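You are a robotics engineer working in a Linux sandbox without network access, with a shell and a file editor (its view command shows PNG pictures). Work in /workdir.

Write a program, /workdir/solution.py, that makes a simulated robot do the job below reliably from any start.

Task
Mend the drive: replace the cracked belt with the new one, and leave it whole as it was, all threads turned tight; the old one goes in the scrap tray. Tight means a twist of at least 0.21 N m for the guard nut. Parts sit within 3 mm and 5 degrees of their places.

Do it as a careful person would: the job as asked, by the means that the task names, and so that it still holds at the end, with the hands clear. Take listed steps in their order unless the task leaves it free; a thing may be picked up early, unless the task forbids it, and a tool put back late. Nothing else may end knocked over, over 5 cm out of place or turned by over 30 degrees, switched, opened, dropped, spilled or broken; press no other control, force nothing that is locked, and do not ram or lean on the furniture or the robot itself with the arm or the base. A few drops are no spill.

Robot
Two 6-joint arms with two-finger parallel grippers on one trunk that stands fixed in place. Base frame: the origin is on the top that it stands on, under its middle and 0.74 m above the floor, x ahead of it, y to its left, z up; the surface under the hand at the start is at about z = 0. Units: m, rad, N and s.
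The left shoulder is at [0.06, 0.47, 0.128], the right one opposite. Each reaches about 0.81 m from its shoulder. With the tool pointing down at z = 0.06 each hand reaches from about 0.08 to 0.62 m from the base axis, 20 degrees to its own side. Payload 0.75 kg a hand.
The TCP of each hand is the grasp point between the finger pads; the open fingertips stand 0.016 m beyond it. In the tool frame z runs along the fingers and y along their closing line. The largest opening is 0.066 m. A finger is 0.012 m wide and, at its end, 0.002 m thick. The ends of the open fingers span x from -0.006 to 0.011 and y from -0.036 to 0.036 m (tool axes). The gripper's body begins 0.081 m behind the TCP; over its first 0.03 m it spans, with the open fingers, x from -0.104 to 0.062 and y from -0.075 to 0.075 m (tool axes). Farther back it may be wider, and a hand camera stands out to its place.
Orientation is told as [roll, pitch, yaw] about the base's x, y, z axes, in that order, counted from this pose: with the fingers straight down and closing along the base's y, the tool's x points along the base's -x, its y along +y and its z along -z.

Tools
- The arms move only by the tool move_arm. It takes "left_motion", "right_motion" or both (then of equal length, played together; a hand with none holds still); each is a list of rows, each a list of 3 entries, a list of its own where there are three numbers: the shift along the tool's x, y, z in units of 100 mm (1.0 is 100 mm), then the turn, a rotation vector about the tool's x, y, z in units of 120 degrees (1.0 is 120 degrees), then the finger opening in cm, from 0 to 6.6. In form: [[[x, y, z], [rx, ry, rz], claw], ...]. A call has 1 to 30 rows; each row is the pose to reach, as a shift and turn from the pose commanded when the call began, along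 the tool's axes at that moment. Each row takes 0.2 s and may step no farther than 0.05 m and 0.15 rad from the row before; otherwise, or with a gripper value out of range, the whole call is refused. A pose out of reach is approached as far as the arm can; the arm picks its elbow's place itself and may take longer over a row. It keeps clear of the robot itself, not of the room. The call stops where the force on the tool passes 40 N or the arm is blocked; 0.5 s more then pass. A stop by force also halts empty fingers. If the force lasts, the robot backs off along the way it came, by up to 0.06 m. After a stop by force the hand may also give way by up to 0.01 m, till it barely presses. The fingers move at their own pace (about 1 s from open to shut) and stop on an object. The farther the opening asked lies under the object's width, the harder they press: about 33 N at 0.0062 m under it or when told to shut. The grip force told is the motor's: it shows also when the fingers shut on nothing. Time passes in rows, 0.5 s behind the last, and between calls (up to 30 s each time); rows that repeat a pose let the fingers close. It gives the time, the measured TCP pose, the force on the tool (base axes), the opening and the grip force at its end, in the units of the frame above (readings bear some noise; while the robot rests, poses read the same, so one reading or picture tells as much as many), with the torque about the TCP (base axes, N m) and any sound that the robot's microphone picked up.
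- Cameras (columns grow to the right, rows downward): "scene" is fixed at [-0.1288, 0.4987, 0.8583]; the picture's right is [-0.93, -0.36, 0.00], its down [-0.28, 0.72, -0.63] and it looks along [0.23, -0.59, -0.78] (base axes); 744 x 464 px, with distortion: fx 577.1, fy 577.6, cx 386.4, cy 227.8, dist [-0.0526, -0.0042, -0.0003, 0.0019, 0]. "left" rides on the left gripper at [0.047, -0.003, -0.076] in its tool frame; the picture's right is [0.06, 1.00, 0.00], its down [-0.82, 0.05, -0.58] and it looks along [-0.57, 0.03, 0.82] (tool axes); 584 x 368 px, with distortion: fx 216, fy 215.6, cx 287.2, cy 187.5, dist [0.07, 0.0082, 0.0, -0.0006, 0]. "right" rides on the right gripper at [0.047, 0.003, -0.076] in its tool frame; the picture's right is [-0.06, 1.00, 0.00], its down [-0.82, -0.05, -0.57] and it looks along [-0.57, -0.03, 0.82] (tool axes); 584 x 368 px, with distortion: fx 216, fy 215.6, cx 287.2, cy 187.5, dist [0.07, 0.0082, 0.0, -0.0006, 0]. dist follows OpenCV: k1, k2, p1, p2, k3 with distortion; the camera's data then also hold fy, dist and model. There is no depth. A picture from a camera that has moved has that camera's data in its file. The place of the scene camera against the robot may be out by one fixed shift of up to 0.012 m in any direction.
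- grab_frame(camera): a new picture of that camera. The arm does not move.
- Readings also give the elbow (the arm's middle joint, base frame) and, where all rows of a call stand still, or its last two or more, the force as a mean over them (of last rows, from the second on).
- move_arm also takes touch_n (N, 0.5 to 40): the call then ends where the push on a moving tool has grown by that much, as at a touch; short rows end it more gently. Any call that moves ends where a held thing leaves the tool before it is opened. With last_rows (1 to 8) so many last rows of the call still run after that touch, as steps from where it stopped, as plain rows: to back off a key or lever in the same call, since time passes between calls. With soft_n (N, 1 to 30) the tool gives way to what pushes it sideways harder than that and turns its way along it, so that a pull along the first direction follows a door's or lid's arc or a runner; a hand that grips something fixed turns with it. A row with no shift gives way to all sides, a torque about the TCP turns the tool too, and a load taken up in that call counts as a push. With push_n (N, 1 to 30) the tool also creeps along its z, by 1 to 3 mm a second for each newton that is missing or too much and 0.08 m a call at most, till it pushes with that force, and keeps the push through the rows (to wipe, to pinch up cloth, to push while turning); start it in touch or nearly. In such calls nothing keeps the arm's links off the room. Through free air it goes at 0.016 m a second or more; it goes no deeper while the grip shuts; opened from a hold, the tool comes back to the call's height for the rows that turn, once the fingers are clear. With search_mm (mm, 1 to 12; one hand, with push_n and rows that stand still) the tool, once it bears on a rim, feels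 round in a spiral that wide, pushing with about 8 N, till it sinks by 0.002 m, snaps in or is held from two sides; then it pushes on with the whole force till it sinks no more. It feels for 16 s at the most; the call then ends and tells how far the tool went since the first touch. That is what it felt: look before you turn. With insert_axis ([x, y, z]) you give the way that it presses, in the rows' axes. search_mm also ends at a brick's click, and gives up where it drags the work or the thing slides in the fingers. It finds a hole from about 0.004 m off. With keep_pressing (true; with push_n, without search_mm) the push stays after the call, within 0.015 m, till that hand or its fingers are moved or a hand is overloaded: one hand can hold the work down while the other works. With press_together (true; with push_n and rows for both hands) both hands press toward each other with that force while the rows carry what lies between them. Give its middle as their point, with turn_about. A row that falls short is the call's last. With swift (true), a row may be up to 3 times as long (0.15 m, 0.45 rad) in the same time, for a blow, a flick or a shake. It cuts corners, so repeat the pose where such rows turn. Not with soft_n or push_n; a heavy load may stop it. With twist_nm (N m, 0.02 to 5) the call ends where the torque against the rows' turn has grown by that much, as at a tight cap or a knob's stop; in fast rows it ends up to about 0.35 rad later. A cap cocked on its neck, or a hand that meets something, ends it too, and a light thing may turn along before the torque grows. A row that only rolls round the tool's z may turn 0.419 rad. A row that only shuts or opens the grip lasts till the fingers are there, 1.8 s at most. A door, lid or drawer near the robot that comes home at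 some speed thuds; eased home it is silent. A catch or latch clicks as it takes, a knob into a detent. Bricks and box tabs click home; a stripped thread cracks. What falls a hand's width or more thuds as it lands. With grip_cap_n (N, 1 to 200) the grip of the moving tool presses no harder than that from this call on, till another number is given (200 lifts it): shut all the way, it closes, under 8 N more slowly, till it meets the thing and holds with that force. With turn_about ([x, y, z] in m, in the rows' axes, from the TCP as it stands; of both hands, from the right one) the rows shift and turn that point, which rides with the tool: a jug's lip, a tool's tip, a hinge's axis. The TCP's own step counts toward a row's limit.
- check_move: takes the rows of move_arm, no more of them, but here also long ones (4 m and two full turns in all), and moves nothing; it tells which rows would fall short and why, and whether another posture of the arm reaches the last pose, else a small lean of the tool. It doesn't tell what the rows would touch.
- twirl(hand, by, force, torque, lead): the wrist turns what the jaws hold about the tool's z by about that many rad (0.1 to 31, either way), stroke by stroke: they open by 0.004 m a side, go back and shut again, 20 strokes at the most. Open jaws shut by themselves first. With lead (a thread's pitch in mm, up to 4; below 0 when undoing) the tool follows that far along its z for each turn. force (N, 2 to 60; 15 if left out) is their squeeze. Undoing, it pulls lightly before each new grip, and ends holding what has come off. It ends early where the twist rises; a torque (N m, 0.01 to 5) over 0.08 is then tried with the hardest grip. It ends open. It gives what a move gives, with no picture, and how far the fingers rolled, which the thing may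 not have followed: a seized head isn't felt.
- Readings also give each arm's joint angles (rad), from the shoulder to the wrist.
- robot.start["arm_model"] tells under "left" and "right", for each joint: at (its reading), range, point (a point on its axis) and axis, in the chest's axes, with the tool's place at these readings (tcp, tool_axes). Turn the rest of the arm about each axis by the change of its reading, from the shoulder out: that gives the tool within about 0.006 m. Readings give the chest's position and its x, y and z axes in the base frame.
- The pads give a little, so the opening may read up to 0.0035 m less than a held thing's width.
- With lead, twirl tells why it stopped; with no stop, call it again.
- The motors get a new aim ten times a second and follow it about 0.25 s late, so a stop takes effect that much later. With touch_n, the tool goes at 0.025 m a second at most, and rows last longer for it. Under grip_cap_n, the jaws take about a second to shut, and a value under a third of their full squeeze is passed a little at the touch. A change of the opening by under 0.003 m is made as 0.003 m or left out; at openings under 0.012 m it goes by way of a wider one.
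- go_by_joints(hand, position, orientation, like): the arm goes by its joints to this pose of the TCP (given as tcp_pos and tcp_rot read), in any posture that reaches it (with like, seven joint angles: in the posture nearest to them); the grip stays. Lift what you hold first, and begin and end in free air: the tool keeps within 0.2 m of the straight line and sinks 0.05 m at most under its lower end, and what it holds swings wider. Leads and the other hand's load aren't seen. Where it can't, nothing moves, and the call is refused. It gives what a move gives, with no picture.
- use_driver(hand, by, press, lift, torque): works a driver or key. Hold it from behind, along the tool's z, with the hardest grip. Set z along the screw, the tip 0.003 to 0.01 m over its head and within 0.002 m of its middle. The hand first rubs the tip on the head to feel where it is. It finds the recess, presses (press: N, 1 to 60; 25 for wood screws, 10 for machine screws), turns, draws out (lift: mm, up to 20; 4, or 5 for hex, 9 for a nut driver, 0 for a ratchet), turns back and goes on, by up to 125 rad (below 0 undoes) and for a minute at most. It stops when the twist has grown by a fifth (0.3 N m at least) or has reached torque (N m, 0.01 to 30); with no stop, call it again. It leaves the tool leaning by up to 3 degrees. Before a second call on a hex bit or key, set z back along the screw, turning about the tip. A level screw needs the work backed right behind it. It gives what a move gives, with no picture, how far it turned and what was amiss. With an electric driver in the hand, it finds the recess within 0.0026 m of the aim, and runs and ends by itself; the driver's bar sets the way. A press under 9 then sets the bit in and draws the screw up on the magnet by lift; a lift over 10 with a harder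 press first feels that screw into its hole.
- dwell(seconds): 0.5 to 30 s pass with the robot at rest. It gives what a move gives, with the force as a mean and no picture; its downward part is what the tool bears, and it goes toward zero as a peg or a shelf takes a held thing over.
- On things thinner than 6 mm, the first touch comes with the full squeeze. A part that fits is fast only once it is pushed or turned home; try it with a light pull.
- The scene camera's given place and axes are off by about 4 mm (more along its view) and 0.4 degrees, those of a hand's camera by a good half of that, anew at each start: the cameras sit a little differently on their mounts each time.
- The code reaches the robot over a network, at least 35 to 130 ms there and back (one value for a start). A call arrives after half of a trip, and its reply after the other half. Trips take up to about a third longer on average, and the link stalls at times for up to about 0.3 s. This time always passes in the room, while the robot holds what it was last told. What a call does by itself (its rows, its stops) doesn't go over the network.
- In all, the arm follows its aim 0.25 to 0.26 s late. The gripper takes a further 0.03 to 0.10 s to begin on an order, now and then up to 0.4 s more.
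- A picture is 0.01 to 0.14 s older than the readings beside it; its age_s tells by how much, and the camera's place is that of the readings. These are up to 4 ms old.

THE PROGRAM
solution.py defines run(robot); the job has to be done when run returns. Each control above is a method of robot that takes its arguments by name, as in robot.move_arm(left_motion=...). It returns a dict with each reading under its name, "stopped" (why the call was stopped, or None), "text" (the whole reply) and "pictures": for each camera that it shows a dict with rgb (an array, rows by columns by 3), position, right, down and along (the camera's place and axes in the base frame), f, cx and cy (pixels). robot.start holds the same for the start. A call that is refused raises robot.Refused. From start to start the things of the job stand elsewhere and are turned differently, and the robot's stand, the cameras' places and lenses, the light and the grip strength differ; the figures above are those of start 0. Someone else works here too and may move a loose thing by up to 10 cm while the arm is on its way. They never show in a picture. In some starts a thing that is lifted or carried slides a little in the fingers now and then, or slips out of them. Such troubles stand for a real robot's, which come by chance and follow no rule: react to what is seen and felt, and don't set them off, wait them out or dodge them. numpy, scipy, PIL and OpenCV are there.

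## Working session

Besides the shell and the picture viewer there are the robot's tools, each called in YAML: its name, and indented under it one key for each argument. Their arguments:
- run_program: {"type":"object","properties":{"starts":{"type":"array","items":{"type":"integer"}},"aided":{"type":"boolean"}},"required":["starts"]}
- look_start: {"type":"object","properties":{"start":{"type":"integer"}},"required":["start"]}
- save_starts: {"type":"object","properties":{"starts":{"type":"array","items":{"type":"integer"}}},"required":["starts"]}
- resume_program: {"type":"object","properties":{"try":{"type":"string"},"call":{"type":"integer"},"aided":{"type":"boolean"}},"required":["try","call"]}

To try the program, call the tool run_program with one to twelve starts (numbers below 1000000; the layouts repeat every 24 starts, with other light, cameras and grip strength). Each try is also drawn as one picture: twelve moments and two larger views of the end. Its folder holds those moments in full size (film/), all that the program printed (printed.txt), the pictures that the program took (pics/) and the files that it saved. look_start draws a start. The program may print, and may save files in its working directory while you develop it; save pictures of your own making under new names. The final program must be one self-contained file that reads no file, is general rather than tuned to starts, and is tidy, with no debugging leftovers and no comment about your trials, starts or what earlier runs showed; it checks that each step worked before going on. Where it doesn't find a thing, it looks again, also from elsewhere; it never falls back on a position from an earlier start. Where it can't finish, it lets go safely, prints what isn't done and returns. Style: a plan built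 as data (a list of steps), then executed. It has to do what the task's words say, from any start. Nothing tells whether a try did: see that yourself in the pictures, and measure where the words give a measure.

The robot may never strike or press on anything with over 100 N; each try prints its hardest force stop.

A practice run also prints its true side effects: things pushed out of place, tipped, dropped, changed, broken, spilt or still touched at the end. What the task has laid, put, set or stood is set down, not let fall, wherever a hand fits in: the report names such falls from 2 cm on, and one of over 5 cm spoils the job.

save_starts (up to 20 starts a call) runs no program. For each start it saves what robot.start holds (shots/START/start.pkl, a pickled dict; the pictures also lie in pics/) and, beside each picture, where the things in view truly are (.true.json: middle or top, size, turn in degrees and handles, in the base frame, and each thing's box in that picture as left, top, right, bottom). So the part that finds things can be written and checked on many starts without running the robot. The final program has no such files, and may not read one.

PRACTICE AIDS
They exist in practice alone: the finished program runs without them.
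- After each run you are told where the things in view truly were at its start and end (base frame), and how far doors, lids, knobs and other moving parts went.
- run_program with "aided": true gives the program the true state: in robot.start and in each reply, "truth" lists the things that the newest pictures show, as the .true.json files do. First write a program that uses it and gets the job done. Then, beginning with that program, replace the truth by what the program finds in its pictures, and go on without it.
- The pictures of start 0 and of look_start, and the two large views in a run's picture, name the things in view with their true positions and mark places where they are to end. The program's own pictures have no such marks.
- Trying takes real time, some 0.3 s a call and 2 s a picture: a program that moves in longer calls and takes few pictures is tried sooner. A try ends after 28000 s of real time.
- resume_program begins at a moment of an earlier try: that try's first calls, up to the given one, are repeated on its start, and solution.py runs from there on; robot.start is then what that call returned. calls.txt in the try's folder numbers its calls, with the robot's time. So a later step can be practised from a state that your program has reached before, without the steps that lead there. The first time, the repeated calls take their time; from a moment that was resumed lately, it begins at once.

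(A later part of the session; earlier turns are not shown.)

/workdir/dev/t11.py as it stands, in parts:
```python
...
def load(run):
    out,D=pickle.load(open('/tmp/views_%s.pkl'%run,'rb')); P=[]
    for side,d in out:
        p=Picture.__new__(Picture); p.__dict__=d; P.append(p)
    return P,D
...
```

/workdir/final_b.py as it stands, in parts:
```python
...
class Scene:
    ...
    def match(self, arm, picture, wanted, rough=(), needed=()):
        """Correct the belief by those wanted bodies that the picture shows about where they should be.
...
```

run_program:
  starts: [112,113,114,115,116,117,118,119,120,121,122,123]
  aided: false

```text
start 112: the program ran to its end; ended at 912 s after 511 calls; force stops 0; side effects: none; picture: runs/038_start112/film.png
truly, at the start (base frame, m): large toothed pulley middle [0.13, -0.152, 0.063], turned 90.0 degrees; small toothed pulley middle [0.13, -0.04, 0.063], turned 90.0 degrees; new belt middle [0.239, 0.073, 0.008], turned 70.0 degrees; belt guard middle [0.13, -0.1, 0.11], turned 90.0 degrees; large pulley flange middle [0.13, -0.152, 0.082], turned 90.0 degrees; guard nut middle [0.13, -0.212, 0.117], turned 90.0 degrees; small pulley flange middle [0.13, -0.04, 0.082], turned 90.0 degrees; guard nut middle [0.13, 0.012, 0.117], turned 90.0 degrees; cracked belt middle [0.13, -0.101, 0.064], turned 90.0 degrees; scrap tray middle [0.055, 0.22, 0.023], turned 90.0 degrees
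truly, at the end (base frame, m): large toothed pulley middle [0.13, -0.152, 0.063], turned 92.0 degrees; small toothed pulley middle [0.13, -0.04, 0.063], turned 87.0 degrees; new belt middle [0.13, -0.101, 0.064], turned 90.0 degrees; belt guard middle [0.131, -0.1, 0.11], turned 90.0 degrees; large pulley flange middle [0.13, -0.152, 0.082], turned 166.0 degrees; guard nut middle [0.13, -0.212, 0.117], turned 130.0 degrees; small pulley flange middle [0.13, -0.04, 0.082], turned 120.0 degrees; guard nut middle [0.13, 0.012, 0.117], turned -147.0 degrees; cracked belt middle [0.069, 0.22, 0.016], turned 91.0 degrees; scrap tray top [0.055, 0.22, 0.008], turned -90.0 degrees
The belt is replaced and the drive is whole again.

start 113: the program ran to its end; ended at 1008 s after 567 calls; force stops 0; side effects: none; picture: runs/038_start113/film.png
truly, at the start (base frame, m): large toothed pulley middle [0.13, -0.152, 0.063], turned 90.0 degrees; small toothed pulley middle [0.13, -0.04, 0.063], turned 90.0 degrees; new belt middle [0.218, 0.13, 0.008], turned 100.0 degrees; belt guard middle [0.13, -0.1, 0.11], turned 90.0 degrees; large pulley flange middle [0.13, -0.152, 0.082], turned 90.0 degrees; guard nut middle [0.13, -0.212, 0.117], turned 90.0 degrees; small pulley flange middle [0.13, -0.04, 0.082], turned 90.0 degrees; guard nut middle [0.13, 0.012, 0.117], turned 90.0 degrees; cracked belt middle [0.13, -0.101, 0.064], turned 90.0 degrees; scrap tray top [0.055, 0.22, 0.008], turned -90.0 degrees; scrap tray middle [0.055, 0.22, 0.023], turned 90.0 degrees
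truly, at the end (base frame, m): large toothed pulley middle [0.13, -0.152, 0.063], turned 91.0 degrees; small toothed pulley middle [0.13, -0.04, 0.063], turned 91.0 degrees; new belt middle [0.131, -0.101, 0.064], turned 90.0 degrees; belt guard middle [0.131, -0.101, 0.11], turned 90.0 degrees; large pulley flange middle [0.13, -0.152, 0.082], turned 94.0 degrees; guard nut middle [0.13, -0.212, 0.117], turned 49.0 degrees; small pulley flange middle [0.13, -0.04, 0.082], turned -177.0 degrees; guard nut middle [0.13, 0.012, 0.117], turned -160.0 degrees; cracked belt middle [0.067, 0.219, 0.016], turned 90.0 degrees; scrap tray top [0.055, 0.22, 0.008], turned -90.0 degrees
The belt is replaced and the drive is whole again.

start 114: the program ran to its end; ended at 1012 s after 519 calls; force stops 0; side effects: none; picture: runs/038_start114/film.png
truly, at the start (base frame, m): large toothed pulley middle [0.12, 0.152, 0.063], turned -90.0 degrees; small toothed pulley middle [0.12, 0.04, 0.063], turned -90.0 degrees; new belt middle [0.022, -0.276, 0.008], turned 142.0 degrees; belt guard middle [0.12, 0.1, 0.11], turned -90.0 degrees; large pulley flange middle [0.12, 0.152, 0.082], turned -90.0 degrees; guard nut middle [0.12, 0.212, 0.117], turned -90.0 degrees; guard nut middle [0.12, -0.012, 0.117], turned -90.0 degrees; cracked belt middle [0.12, 0.101, 0.064], turned -90.0 degrees; scrap tray top [0.195, -0.22, 0.008], turned 90.0 degrees; leaflet middle [0.378, 0.198, 0.133], turned -85.0 degrees; scrap tray middle [0.195, -0.22, 0.023], turned -90.0 degrees
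truly, at the end (base frame, m): large toothed pulley middle [0.12, 0.152, 0.063], turned -89.0 degrees; small toothed pulley middle [0.12, 0.04, 0.063], turned -85.0 degrees; new belt middle [0.12, 0.102, 0.064], turned -90.0 degrees; belt guard middle [0.12, 0.099, 0.11], turned -90.0 degrees; large pulley flange middle [0.12, 0.152, 0.082], turned -91.0 degrees; guard nut middle [0.12, 0.212, 0.117], turned 100.0 degrees; guard nut middle [0.12, -0.012, 0.117], turned 4.0 degrees; cracked belt middle [0.187, -0.22, 0.016], turned -90.0 degrees; scrap tray top [0.2, -0.221, 0.008], turned 90.0 degrees; leaflet middle [0.378, 0.198, 0.133], turned -85.0 degrees; scrap tray middle [0.2, -0.221, 0.023], turned -90.0 degrees; roll of belting middle [0.62, -0.48, 0.02], turned 90.0 degrees
The belt is replaced and the drive is whole again.

start 115: the program ran to its end; ended at 959 s after 508 calls; force stops 0; side effects: none; picture: runs/038_start115/film.png
truly, at the start (base frame, m): large toothed pulley middle [0.12, 0.152, 0.063], turned -90.0 degrees; new belt middle [0.019, -0.198, 0.008], turned -65.0 degrees; belt guard middle [0.12, 0.1, 0.11], turned -90.0 degrees; guard nut middle [0.12, 0.212, 0.117], turned -90.0 degrees; guard nut middle [0.12, -0.012, 0.117], turned -90.0 degrees; cracked belt middle [0.12, 0.101, 0.064], turned -90.0 degrees; scrap tray top [0.195, -0.22, 0.008], turned 90.0 degrees; leaflet middle [0.411, 0.184, 0.133], turned -98.0 degrees; scrap tray middle [0.195, -0.22, 0.023], turned -90.0 degrees
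truly, at the end (base frame, m): large toothed pulley middle [0.12, 0.152, 0.063], turned -90.0 degrees; small toothed pulley middle [0.12, 0.04, 0.063], turned -83.0 degrees; new belt middle [0.119, 0.102, 0.064], turned -90.0 degrees; belt guard middle [0.119, 0.099, 0.11], turned -90.0 degrees; guard nut middle [0.12, 0.212, 0.117], turned 24.0 degrees; guard nut middle [0.12, -0.012, 0.117], turned 48.0 degrees; cracked belt middle [0.173, -0.222, 0.016], turned -90.0 degrees; scrap tray top [0.187, -0.22, 0.008], turned 89.0 degrees; leaflet middle [0.411, 0.184, 0.133], turned -98.0 degrees; scrap tray middle [0.187, -0.22, 0.023], turned -91.0 degrees; roll of belting middle [0.62, -0.48, 0.02], turned 90.0 degrees
press on the large flange: the large flange is not where it was
The belt is replaced and the drive is whole again.

start 116: the program ran to its end; ended at 927 s after 499 calls; force stops 0; side effects: none; picture: runs/038_start116/film.png
truly, at the start (base frame, m): large toothed pulley middle [0.18, -0.152, 0.063], turned 90.0 degrees; small toothed pulley middle [0.18, -0.04, 0.063], turned 90.0 degrees; new belt middle [0.27, 0.13, 0.008], turned -52.0 degrees; belt guard middle [0.18, -0.1, 0.11], turned 90.0 degrees; large pulley flange middle [0.18, -0.152, 0.082], turned 90.0 degrees; guard nut middle [0.18, -0.212, 0.117], turned 90.0 degrees; small pulley flange middle [0.18, -0.04, 0.082], turned 90.0 degrees; guard nut middle [0.18, 0.012, 0.117], turned 90.0 degrees; cracked belt middle [0.18, -0.101, 0.064], turned 90.0 degrees; scrap tray top [0.105, 0.22, 0.008], turned -90.0 degrees; scrap tray middle [0.105, 0.22, 0.023], turned 90.0 degrees
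truly, at the end (base frame, m): large toothed pulley middle [0.18, -0.152, 0.063], turned 90.0 degrees; small toothed pulley middle [0.18, -0.04, 0.063], turned 86.0 degrees; new belt middle [0.179, -0.102, 0.064], turned 90.0 degrees; belt guard middle [0.18, -0.1, 0.11], turned 90.0 degrees; large pulley flange middle [0.18, -0.152, 0.082], turned 90.0 degrees; guard nut middle [0.18, -0.212, 0.117], turned 164.0 degrees; small pulley flange middle [0.18, -0.04, 0.082], turned 89.0 degrees; guard nut middle [0.18, 0.012, 0.117], turned -146.0 degrees; cracked belt middle [0.118, 0.222, 0.016], turned 90.0 degrees; scrap tray top [0.105, 0.22, 0.008], turned -90.0 degrees; scrap tray middle [0.105, 0.22, 0.023], turned 90.0 degrees
The belt is replaced and the drive is whole again.

start 117: the program ran to its end; ended at 927 s after 508 calls; force stops 0; side effects: none; picture: runs/038_start117/film.png
truly, at the start (base frame, m): large toothed pulley middle [0.18, -0.152, 0.063], turned 90.0 degrees; new belt middle [0.287, 0.05, 0.008], turned 58.0 degrees; belt guard middle [0.18, -0.1, 0.11], turned 90.0 degrees; guard nut middle [0.18, -0.212, 0.117], turned 90.0 degrees; guard nut middle [0.18, 0.012, 0.117], turned 90.0 degrees; cracked belt middle [0.18, -0.101, 0.064], turned 90.0 degrees; scrap tray middle [0.105, 0.22, 0.023], turned 90.0 degrees
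truly, at the end (base frame, m): large toothed pulley middle [0.18, -0.152, 0.063], turned 89.0 degrees; new belt middle [0.181, -0.102, 0.064], turned 90.0 degrees; belt guard middle [0.18, -0.101, 0.11], turned 90.0 degrees; guard nut middle [0.18, -0.212, 0.117], turned -175.0 degrees; small pulley flange middle [0.18, -0.04, 0.082], turned 150.0 degrees; guard nut middle [0.18, 0.012, 0.117], turned -173.0 degrees; cracked belt middle [0.118, 0.22, 0.016], turned 90.0 degrees; scrap tray top [0.105, 0.22, 0.008], turned -90.0 degrees; scrap tray middle [0.105, 0.22, 0.023], turned 90.0 degrees
press on the large flange: the large flange is not where it was
The belt is replaced and the drive is whole again.

start 118: the program ran to its end; ended at 957 s after 532 calls; force stops 0; side effects: none; picture: runs/038_start118/film.png
truly, at the start (base frame, m): large toothed pulley middle [0.12, 0.152, 0.063], turned -90.0 degrees; new belt middle [0.011, -0.321, 0.008], turned 165.0 degrees; belt guard middle [0.12, 0.1, 0.11], turned -90.0 degrees; guard nut middle [0.12, 0.212, 0.117], turned -90.0 degrees; guard nut middle [0.12, -0.012, 0.117], turned -90.0 degrees; cracked belt middle [0.12, 0.101, 0.064], turned -90.0 degrees; scrap tray top [0.195, -0.22, 0.008], turned 90.0 degrees; leaflet middle [0.441, 0.184, 0.133], turned -85.0 degrees; scrap tray middle [0.195, -0.22, 0.023], turned -90.0 degrees; roll of belting middle [0.62, -0.48, 0.02], turned 90.0 degrees
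truly, at the end (base frame, m): large toothed pulley middle [0.12, 0.152, 0.063], turned -91.0 degrees; new belt middle [0.12, 0.102, 0.064], turned -90.0 degrees; belt guard middle [0.119, 0.099, 0.11], turned -90.0 degrees; guard nut middle [0.12, 0.212, 0.117], turned 25.0 degrees; guard nut middle [0.12, -0.012, 0.117], turned 61.0 degrees; cracked belt middle [0.174, -0.223, 0.016], turned -90.0 degrees; scrap tray top [0.188, -0.22, 0.008], turned 89.0 degrees; leaflet middle [0.441, 0.184, 0.133], turned -85.0 degrees; scrap tray middle [0.188, -0.22, 0.023], turned -91.0 degrees; roll of belting middle [0.62, -0.48, 0.02], turned 90.0 degrees
The belt is replaced and the drive is whole again.

start 119: the program ran to its end; ended at 956 s after 501 calls; force stops 0; side effects: none; picture: runs/038_start119/film.png
truly, at the start (base frame, m): large toothed pulley middle [0.12, 0.152, 0.063], turned -90.0 degrees; new belt middle [0.003, -0.135, 0.008], turned 42.0 degrees; belt guard middle [0.12, 0.1, 0.11], turned -90.0 degrees; guard nut middle [0.12, 0.212, 0.117], turned -90.0 degrees; guard nut middle [0.12, -0.012, 0.117], turned -90.0 degrees; cracked belt middle [0.12, 0.101, 0.064], turned -90.0 degrees; scrap tray top [0.195, -0.22, 0.008], turned 90.0 degrees; leaflet middle [0.412, 0.093, 0.133], turned -92.0 degrees; scrap tray middle [0.195, -0.22, 0.023], turned -90.0 degrees
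truly, at the end (base frame, m): large toothed pulley middle [0.12, 0.152, 0.063], turned -90.0 degrees; new belt middle [0.12, 0.102, 0.064], turned -90.0 degrees; belt guard middle [0.12, 0.1, 0.11], turned -90.0 degrees; guard nut middle [0.12, 0.212, 0.117], turned -63.0 degrees; guard nut middle [0.12, -0.012, 0.117], turned 41.0 degrees; cracked belt middle [0.182, -0.221, 0.016], turned -90.0 degrees; scrap tray top [0.195, -0.22, 0.008], turned 90.0 degrees; scrap tray middle [0.195, -0.22, 0.023], turned -90.0 degrees; roll of belting middle [0.62, -0.48, 0.02], turned 90.0 degrees; leaflet middle [0.412, 0.093, 0.133], turned -92.0 degrees
The belt is replaced and the drive is whole again.

start 120: the program ran to its end; ended at 949 s after 486 calls; force stops 0; side effects: none; picture: runs/038_start120/film.png
truly, at the start (base frame, m): new belt middle [0.023, -0.132, 0.008], turned 31.0 degrees; belt guard middle [0.12, 0.1, 0.11], turned -90.0 degrees; guard nut middle [0.12, 0.212, 0.117], turned -90.0 degrees; guard nut middle [0.12, -0.012, 0.117], turned -90.0 degrees; cracked belt middle [0.12, 0.101, 0.064], turned -90.0 degrees; scrap tray top [0.195, -0.22, 0.008], turned 90.0 degrees; leaflet middle [0.397, 0.024, 0.133], turned -89.0 degrees; scrap tray middle [0.195, -0.22, 0.023], turned -90.0 degrees
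truly, at the end (base frame, m): new belt middle [0.12, 0.102, 0.064], turned -90.0 degrees; belt guard middle [0.121, 0.1, 0.11], turned -90.0 degrees; guard nut middle [0.12, 0.212, 0.117], turned 110.0 degrees; guard nut middle [0.12, -0.012, 0.117], turned 80.0 degrees; cracked belt middle [0.187, -0.221, 0.016], turned -90.0 degrees; scrap tray top [0.2, -0.221, 0.008], turned 90.0 degrees; scrap tray middle [0.2, -0.221, 0.023], turned -90.0 degrees; roll of belting middle [0.62, -0.48, 0.02], turned 90.0 degrees
The belt is replaced and the drive is whole again.

start 121: the program ran to its end; ended at 1013 s after 508 calls; force stops 0; side effects: none; picture: runs/038_start121/film.png
truly, at the start (base frame, m): new belt middle [0.041, -0.27, 0.008], turned 71.0 degrees; belt guard middle [0.12, 0.1, 0.11], turned -90.0 degrees; guard nut middle [0.12, 0.212, 0.117], turned -90.0 degrees; guard nut middle [0.12, -0.012, 0.117], turned -90.0 degrees; scrap tray top [0.195, -0.22, 0.008], turned 90.0 degrees; leaflet middle [0.378, 0.21, 0.133], turned -109.0 degrees; scrap tray middle [0.195, -0.22, 0.023], turned -90.0 degrees
truly, at the end (base frame, m): belt guard middle [0.119, 0.1, 0.11], turned -90.0 degrees; guard nut middle [0.12, 0.212, 0.117], turned 8.0 degrees; guard nut middle [0.12, -0.012, 0.117], turned 32.0 degrees; cracked belt middle [0.183, -0.221, 0.016], turned -89.0 degrees; scrap tray top [0.195, -0.22, 0.008], turned 90.0 degrees; leaflet middle [0.378, 0.21, 0.133], turned -109.0 degrees; scrap tray middle [0.195, -0.22, 0.023], turned -90.0 degrees; roll of belting middle [0.62, -0.48, 0.02], turned 90.0 degrees
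The belt is replaced and the drive is whole again.

start 122: the program ran to its end; ended at 964 s after 522 calls; force stops 0; side effects: none; picture: runs/038_start122/film.png
truly, at the start (base frame, m): large toothed pulley middle [0.18, -0.152, 0.063], turned 90.0 degrees; small toothed pulley middle [0.18, -0.04, 0.063], turned 90.0 degrees; new belt middle [0.273, 0.191, 0.008], turned 85.0 degrees; belt guard middle [0.18, -0.1, 0.11], turned 90.0 degrees; large pulley flange middle [0.18, -0.152, 0.082], turned 90.0 degrees; guard nut middle [0.18, -0.212, 0.117], turned 90.0 degrees; small pulley flange middle [0.18, -0.04, 0.082], turned 90.0 degrees; guard nut middle [0.18, 0.012, 0.117], turned 90.0 degrees; cracked belt middle [0.18, -0.101, 0.064], turned 90.0 degrees; scrap tray top [0.105, 0.22, 0.008], turned -90.0 degrees; scrap tray middle [0.105, 0.22, 0.023], turned 90.0 degrees
truly, at the end (base frame, m): large toothed pulley middle [0.18, -0.152, 0.063], turned 91.0 degrees; small toothed pulley middle [0.18, -0.04, 0.063], turned 87.0 degrees; new belt middle [0.18, -0.102, 0.064], turned 90.0 degrees; belt guard middle [0.181, -0.1, 0.11], turned 90.0 degrees; large pulley flange middle [0.18, -0.152, 0.082], turned 90.0 degrees; guard nut middle [0.18, -0.212, 0.117], turned -164.0 degrees; small pulley flange middle [0.18, -0.04, 0.082], turned 173.0 degrees; guard nut middle [0.18, 0.012, 0.117], turned 138.0 degrees; cracked belt middle [0.118, 0.218, 0.016], turned 90.0 degrees; scrap tray top [0.105, 0.22, 0.008], turned -90.0 degrees; scrap tray middle [0.105, 0.22, 0.023], turned 90.0 degrees
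press on the small flange: the small flange is not where it was
The belt is replaced and the drive is whole again.

start 123: the program ran to its end; ended at 1017 s after 529 calls; force stops 0; side effects: none; picture: runs/038_start123/film.png
truly, at the start (base frame, m): large toothed pulley middle [0.12, 0.152, 0.063], turned -90.0 degrees; small toothed pulley middle [0.12, 0.04, 0.063], turned -90.0 degrees; new belt middle [0.018, -0.237, 0.008], turned -22.0 degrees; belt guard middle [0.12, 0.1, 0.11], turned -90.0 degrees; large pulley flange middle [0.12, 0.152, 0.082], turned -90.0 degrees; guard nut middle [0.12, 0.212, 0.117], turned -90.0 degrees; guard nut middle [0.12, -0.012, 0.117], turned -90.0 degrees; cracked belt middle [0.12, 0.101, 0.064], turned -90.0 degrees; scrap tray top [0.195, -0.22, 0.008], turned 90.0 degrees; leaflet middle [0.351, 0.177, 0.133], turned -74.0 degrees; scrap tray middle [0.195, -0.22, 0.023], turned -90.0 degrees
truly, at the end (base frame, m): large toothed pulley middle [0.12, 0.152, 0.063], turned -90.0 degrees; small toothed pulley middle [0.12, 0.04, 0.063], turned -90.0 degrees; new belt middle [0.12, 0.102, 0.064], turned -90.0 degrees; belt guard middle [0.12, 0.1, 0.11], turned -90.0 degrees; large pulley flange middle [0.12, 0.152, 0.082], turned -94.0 degrees; guard nut middle [0.12, 0.212, 0.117], turned 7.0 degrees; guard nut middle [0.12, -0.012, 0.117], turned 11.0 degrees; cracked belt middle [0.188, -0.222, 0.016], turned -90.0 degrees; scrap tray top [0.201, -0.221, 0.008], turned 90.0 degrees; leaflet middle [0.351, 0.177, 0.133], turned -74.0 degrees; scrap tray middle [0.201, -0.221, 0.023], turned -90.0 degrees; roll of belting middle [0.62, -0.48, 0.02], turned 90.0 degrees
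The belt is replaced and the drive is whole again.
```

```bash
cd /workdir && cat > /tmp/pre2.py <<'E'
import glob,re,cv2,json,sys,numpy as np
rows=[]
for d in sorted(glob.glob(f'runs/{sys.argv[1]}_start*')):
    files=sorted(f for f in glob.glob(d+'/pics/*.png') if '/000_' not in f)
    marks=[]
    for f in files:
        im=cv2.imread(f).astype(float); b,g,r=im[...,0],im[...,1],im[...,2]
        c=im[60:190,230:350]; cb,cg,cr=c[...,0],c[...,1],c[...,2]
        red=((cr-np.maximum(cg,cb))>0.4*cr+10).mean()
        green=((g-np.maximum(r,b))>0.35*g+10)[:200,180:400].mean()
        fingers=im[200:260,280:295].mean()
        marks.append((f,red,green,json.load(open(f[:-4]+'.json'))['position'][2]))
    late=[m for m in marks[len(marks)//2:] if m[1]>0.12 and m[2]>0.004 and 0.195<m[3]<0.215]
    big=max(late,key=lambda m:(m[1]>0.3,m[0])); small=late[-1]
    t=[]
    for m in (big,small):
        im=cv2.imread(m[0])[:260,130:460].copy(); cv2.putText(im,d[-3:]+' '+m[0].split('/')[-1][:3],(5,20),0,0.6,(255,0,255),2); t.append(cv2.resize(im,(247,195)))
    rows.append(np.hstack(t))
cv2.imwrite('pics/pre.png',np.vstack([np.hstack(rows[i:i+3]) for i in range(0,len(rows),3)]))
E
python3 /tmp/pre2.py 038
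python3 - <<'E'
import re
for run in ('038_start113','038_start119'):
    L=[l.split() for l in open(f'runs/{run}/calls.txt') if re.match(r'\d+ ',l)]
    t=0;out=[]
    for l in L:
        n=int(l[0]); dt=float(l[1])-t; t=float(l[1])
        out.append(f'[P{n}]' if l[3]=='grab_frame' else f'{dt:.1f}')
    print(run,' '.join(out[-190:]),'\n')
E
```

```text
038_start113 1.0 0.9 [P380] 1.5 1.2 1.2 1.1 1.2 [P386] 1.4 1.2 1.2 1.1 1.2 1.0 0.9 1.0 1.1 2.0 1.2 [P398] 4.9 [P400] 1.9 1.8 [P403] 1.4 3.3 [P406] 4.9 [P408] 2.1 1.0 1.0 0.9 [P413] 1.6 1.1 1.2 1.2 1.1 1.2 [P420] 1.5 1.1 2.0 1.0 [P425] 7.9 [P427] 1.3 1.8 0.9 [P431] 1.3 3.2 [P434] 7.3 4.2 [P437] 2.2 1.0 [P440] 1.6 1.1 1.2 1.2 [P445] 1.3 0.9 1.0 2.0 5.2 [P451] 1.7 1.8 0.9 1.0 0.9 1.0 [P458] 2.7 4.0 0.9 3.4 3.7 1.0 3.4 3.7 1.0 3.3 3.8 0.9 3.4 3.8 0.9 3.4 6.0 1.0 3.3 4.1 1.0 1.3 1.0 0.9 1.1 1.0 0.9 1.0 0.9 1.2 1.2 0.8 2.0 [P492] 8.7 [P494] 1.3 1.8 0.9 1.0 0.9 [P500] 1.3 3.4 [P503] 8.2 3.5 [P506] 1.8 1.0 0.9 1.0 1.0 [P512] 1.5 1.1 1.2 1.2 1.2 1.1 1.2 [P520] 1.2 1.0 0.9 1.0 2.0 3.2 [P527] 1.4 1.6 [P530] 2.1 3.8 1.0 3.3 3.9 0.9 3.4 3.7 1.0 3.4 3.9 1.0 3.3 3.9 1.0 3.3 5.8 0.9 3.4 4.0 0.9 1.3 0.9 1.0 1.0 0.9 1.0 0.9 1.0 1.1 1.3 0.7 2.0 [P564] 6.1 1.8 2.0 

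038_start119 1.0 [P313] 1.4 3.5 [P316] 7.5 3.7 [P319] 1.8 0.9 1.0 1.0 0.9 1.1 [P326] 1.5 1.2 1.1 1.2 1.2 [P332] 1.5 1.1 1.2 1.0 0.9 1.0 1.0 2.0 1.2 [P342] 5.3 [P344] 2.1 1.8 [P347] 1.6 3.2 [P350] 4.9 [P352] 2.2 [P354] 1.5 1.2 1.2 1.1 1.2 1.2 1.2 [P362] 1.5 1.1 2.0 [P366] 5.5 [P368] 1.4 1.8 1.0 [P372] 1.2 3.3 [P375] 6.6 [P377] 1.9 1.0 1.0 0.9 1.0 1.0 1.0 0.9 1.0 [P387] 1.4 1.1 1.2 1.2 1.2 1.2 1.2 [P395] 1.2 0.9 2.0 2.9 [P400] 1.5 1.8 [P403] 2.6 3.9 1.4 3.4 3.8 1.0 3.4 3.7 1.0 3.5 3.7 1.0 3.4 3.9 1.0 3.4 5.8 0.9 3.4 4.4 1.5 1.4 1.0 0.9 1.0 1.0 0.9 1.0 0.9 1.2 1.3 0.7 2.1 [P437] 8.7 [P439] 1.3 1.8 1.0 [P443] 1.2 3.4 [P446] 6.4 3.6 [P449] 2.0 [P451] 1.6 1.3 1.2 1.1 [P456] 1.4 0.9 1.0 2.0 6.6 [P462] 1.9 1.8 [P465] 2.8 3.8 1.4 3.3 3.8 2.2 3.5 3.8 1.8 3.3 4.0 1.0 3.4 3.7 1.0 3.4 7.3 1.0 3.3 6.6 1.0 1.4 0.9 1.0 1.0 0.9 1.0 1.0 0.9 1.2 0.8 0.7 2.0 [P499] 5.7 1.7 
Traceback (most recent call last):
  File "/tmp/pre2.py", line 14, in <module>
    big=max(late,key=lambda m:(m[1]>0.3,m[0])); small=late[-1]
ValueError: max() iterable argument is empty
```

View /workdir/pics/pre.png

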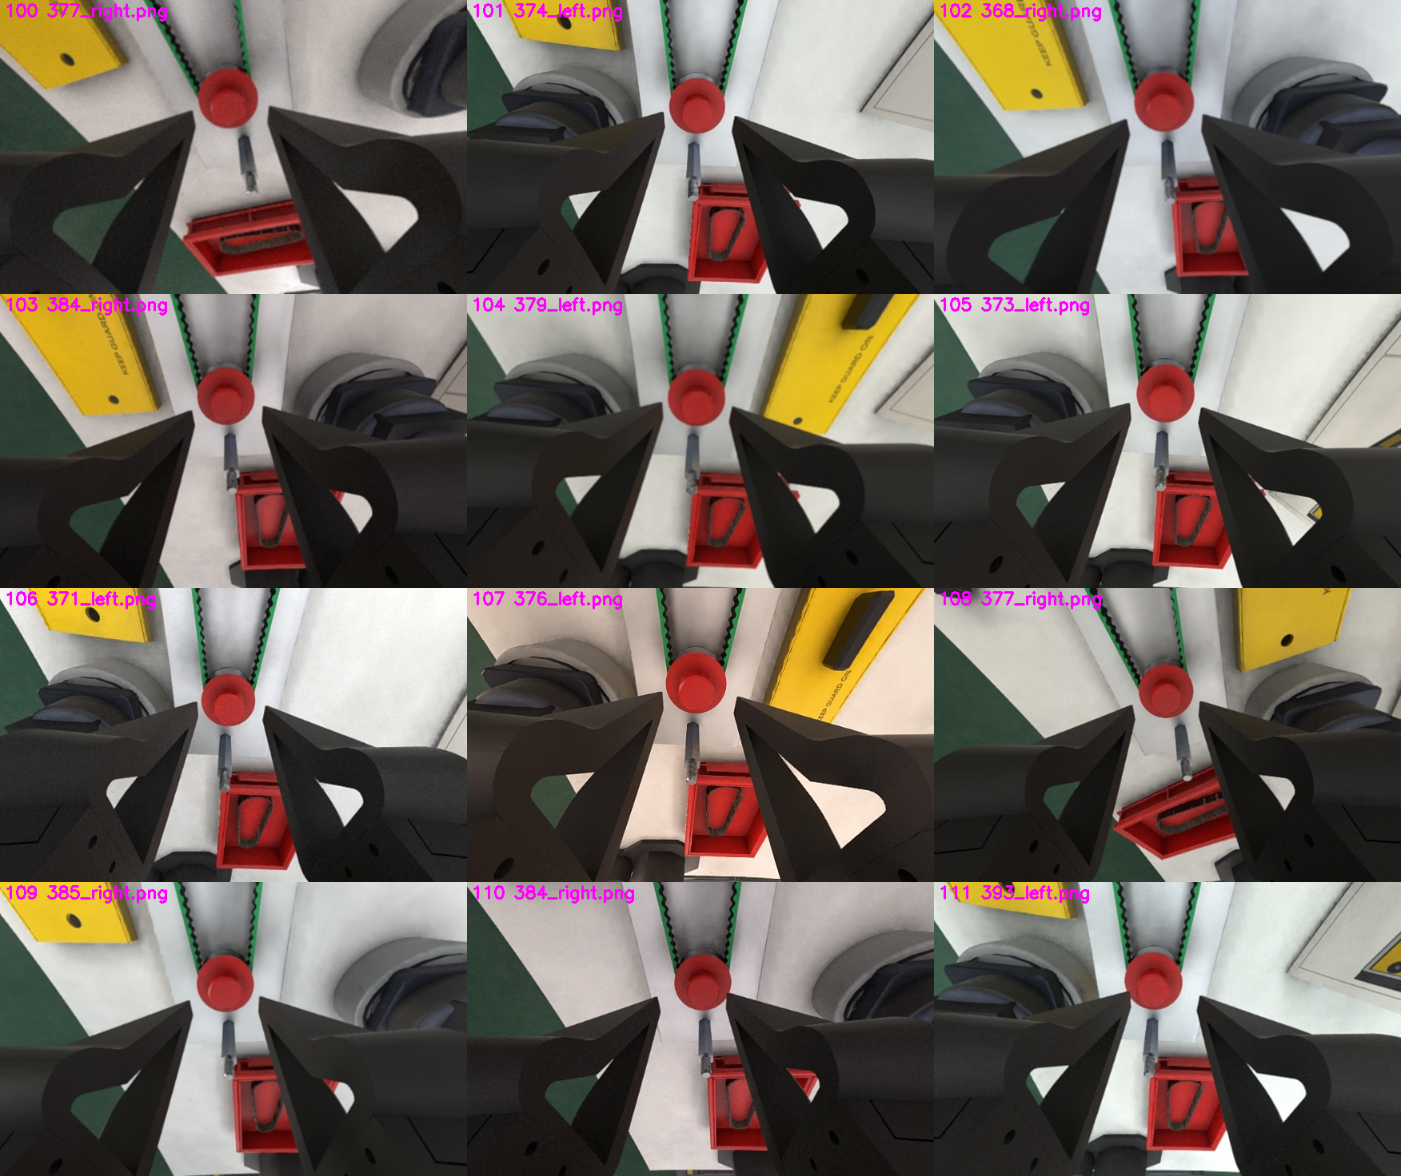

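```bash
cd /workdir && cat > /tmp/pre2.py <<'E'
import glob,re,cv2,json,sys,numpy as np
rows=[]
for d in sorted(glob.glob(f'runs/{sys.argv[1]}_start*')):
    files=sorted(f for f in glob.glob(d+'/pics/*.png') if '/000_' not in f)
    marks=[]
    for f in files[len(files)//2:]:
        im=cv2.imread(f).astype(float); b,g,r=im[...,0],im[...,1],im[...,2]
        red=((r-np.maximum(g,b))>0.4*r+10)[60:190,230:350].mean()
        green=(((g-np.maximum(r,b))>0.35*g+10)&(g>70))[:220,200:380].mean()
        z=json.load(open(f[:-4]+'.json'))['position'][2]
        marks.append((f,red,green,z))
    late=[m for m in marks if m[1]>0.1 and m[2]>0.003 and m[3]>0.195]
    small=late[-1]; big=[m for m in late if m[1]>1.5*small[1] and abs(m[3]-small[3])<0.012]
    big=big[0] if len(big)==1 else min(big or late,key=lambda m:m[1])
    t=[]
    for m in (big,small):
        im=cv2.imread(m[0])[:260,130:460].copy(); cv2.putText(im,d[-3:]+' '+m[0].split('/')[-1][:3],(5,20),0,0.6,(255,0,255),2); t.append(cv2.resize(im,(247,195)))
    rows.append(np.hstack(t))
cv2.imwrite('pics/pre2.png',np.vstack([np.hstack(rows[i:i+3]) for i in range(0,len(rows),3)]))
E
python3 /tmp/pre2.py 038; cat > solution.py <<'E'
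def run(robot):
    for side in ("left", "right"):
        print(side, robot.start[side + "_torque"], robot.start[side + "_finger_gap"], robot.start[side + "_tcp_pos"])
E
```

```text
Traceback (most recent call last):
  File "/tmp/pre2.py", line 13, in <module>
    small=late[-1]; big=[m for m in late if m[1]>1.5*small[1] and abs(m[3]-small[3])<0.012]
          ~~~~^^^^
IndexError: list index out of range
```

resume_program:
  try: "038_start113"
  call: 487

```text
start 113: the program ran to its end; ended at 864 s after 0 calls; force stops 0; side effects: drive nut is still touched; picture: runs/039_start113/film.png
truly, at the start (base frame, m): large toothed pulley middle [0.13, -0.152, 0.063], turned 90.0 degrees; small toothed pulley middle [0.13, -0.04, 0.063], turned 90.0 degrees; new belt middle [0.218, 0.13, 0.008], turned 100.0 degrees; belt guard middle [0.13, -0.1, 0.11], turned 90.0 degrees; large pulley flange middle [0.13, -0.152, 0.082], turned 90.0 degrees; guard nut middle [0.13, -0.212, 0.117], turned 90.0 degrees; small pulley flange middle [0.13, -0.04, 0.082], turned 90.0 degrees; guard nut middle [0.13, 0.012, 0.117], turned 90.0 degrees; cracked belt middle [0.13, -0.101, 0.064], turned 90.0 degrees; scrap tray top [0.055, 0.22, 0.008], turned -90.0 degrees; scrap tray middle [0.055, 0.22, 0.023], turned 90.0 degrees
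truly, at the end (base frame, m): large toothed pulley middle [0.13, -0.152, 0.063], turned 91.0 degrees; small toothed pulley middle [0.13, -0.04, 0.063], turned 91.0 degrees; new belt middle [0.131, -0.101, 0.064], turned 90.0 degrees; belt guard middle [0.131, -0.101, 0.11], turned 90.0 degrees; large pulley flange middle [0.13, -0.152, 0.082], turned 94.0 degrees; guard nut middle [0.13, -0.212, 0.117], turned 49.0 degrees; small pulley flange middle [0.13, -0.04, 0.082], turned -177.0 degrees; guard nut middle [0.169, -0.619, 0.009], turned 77.0 degrees; cracked belt middle [0.067, 0.219, 0.016], turned 90.0 degrees; scrap tray top [0.055, 0.22, 0.008], turned -90.0 degrees; leaflet middle [-0.184, -0.054, 0.133], turned 88.0 degrees
left [0.01, 0.0, 0.0] 0.0202 [0.3109, 0.489, 0.3019]
right [0.08, 0.22, 0.37] 0.0288 [0.1203, -0.2127, 0.1325]
```

```bash
cd /workdir && cp final_b.py solution.py && cat > /tmp/pre2.py <<'E'
import glob,re,cv2,json,sys,numpy as np
rows=[]
for d in sorted(glob.glob(f'runs/{sys.argv[1]}_start*')):
    files=sorted(f for f in glob.glob(d+'/pics/*.png') if '/000_' not in f)
    marks=[]
    for f in files[len(files)*6//10:]:
        im=cv2.imread(f).astype(float); b,g,r=im[...,0],im[...,1],im[...,2]
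        red=((r-np.maximum(g,b))>0.4*r+10)[60:190,230:350].mean()
        j=json.load(open(f[:-4]+'.json'))
        marks.append((f,red,j['position'][2],np.array(j['position'][:2])))
    late=[m for m in marks if m[1]>0.1 and m[2]>0.19]
    print(d[-3:],[(m[0].split('/')[-1][:3],round(m[1],2),round(m[2],3)) for m in late])
    small=late[-1]
    big=[m for m in late if 0.07<np.linalg.norm(m[3]-small[3])<0.16 and abs(m[2]-small[2])<0.012 and m[1]>1.3*small[1]]
    big=big[-1] if big else late[0]
    t=[]
    for m in (big,small):
        im=cv2.imread(m[0])[:260,130:460].copy(); cv2.putText(im,d[-3:]+' '+m[0].split('/')[-1][:3],(5,20),0,0.6,(255,0,255),2); t.append(cv2.resize(im,(247,195)))
    rows.append(np.hstack(t))
cv2.imwrite('pics/pre2.png',np.vstack([np.hstack(rows[i:i+3]) for i in range(0,len(rows),3)]))
E
python3 /tmp/pre2.py 038
```

```text
112 [('332', np.float64(0.64), 0.204), ('349', np.float64(0.57), 0.203), ('362', np.float64(0.33), 0.202), ('383', np.float64(0.28), 0.204)]
113 [('360', np.float64(0.6), 0.195), ('382', np.float64(0.59), 0.2), ('413', np.float64(0.33), 0.208), ('422', np.float64(0.33), 0.191), ('441', np.float64(0.26), 0.209)]
114 [('326', np.float64(0.61), 0.2), ('351', np.float64(0.55), 0.206), ('364', np.float64(0.32), 0.198), ('389', np.float64(0.26), 0.208)]
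115 [('325', np.float64(0.56), 0.195), ('348', np.float64(0.52), 0.205), ('359', np.float64(0.31), 0.206), ('380', np.float64(0.25), 0.204)]
116 [('321', np.float64(0.57), 0.202), ('340', np.float64(0.53), 0.206), ('351', np.float64(0.31), 0.208), ('372', np.float64(0.25), 0.207)]
117 [('322', np.float64(0.54), 0.208), ('348', np.float64(0.5), 0.208), ('359', np.float64(0.28), 0.211), ('380', np.float64(0.24), 0.208)]
118 [('332', np.float64(0.53), 0.205), ('349', np.float64(0.51), 0.204), ('359', np.float64(0.28), 0.211), ('395', np.float64(0.24), 0.205)]
119 [('321', np.float64(0.59), 0.201), ('340', np.float64(0.56), 0.2), ('358', np.float64(0.32), 0.199), ('382', np.float64(0.26), 0.204)]
120 [('311', np.float64(0.56), 0.205), ('328', np.float64(0.51), 0.206), ('338', np.float64(0.29), 0.205), ('362', np.float64(0.24), 0.205)]
121 [('316', np.float64(0.65), 0.199), ('338', np.float64(0.6), 0.201), ('351', np.float64(0.36), 0.199), ('376', np.float64(0.28), 0.205)]
122 [('329', np.float64(0.52), 0.201), ('347', np.float64(0.49), 0.202), ('371', np.float64(0.3), 0.201), ('397', np.float64(0.24), 0.204)]
123 [('329', np.float64(0.56), 0.2), ('350', np.float64(0.52), 0.202), ('367', np.float64(0.31), 0.198), ('396', np.float64(0.26), 0.207)]
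```

View /workdir/pics/pre2.png

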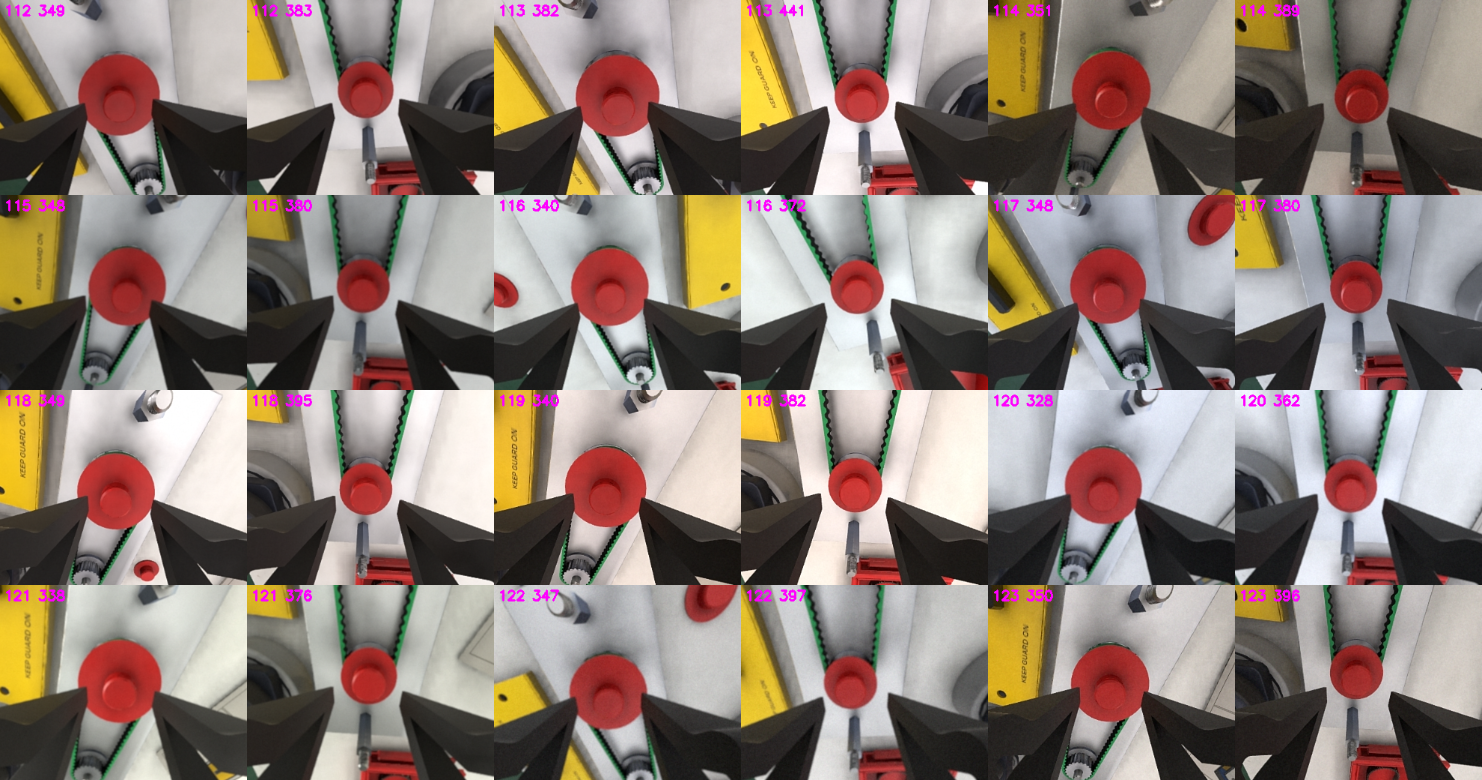

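```bash
cd /workdir && cmp solution.py final_b.py && cmp solution.py runs/038_start112/solution.py && echo same
```

```text
same
```

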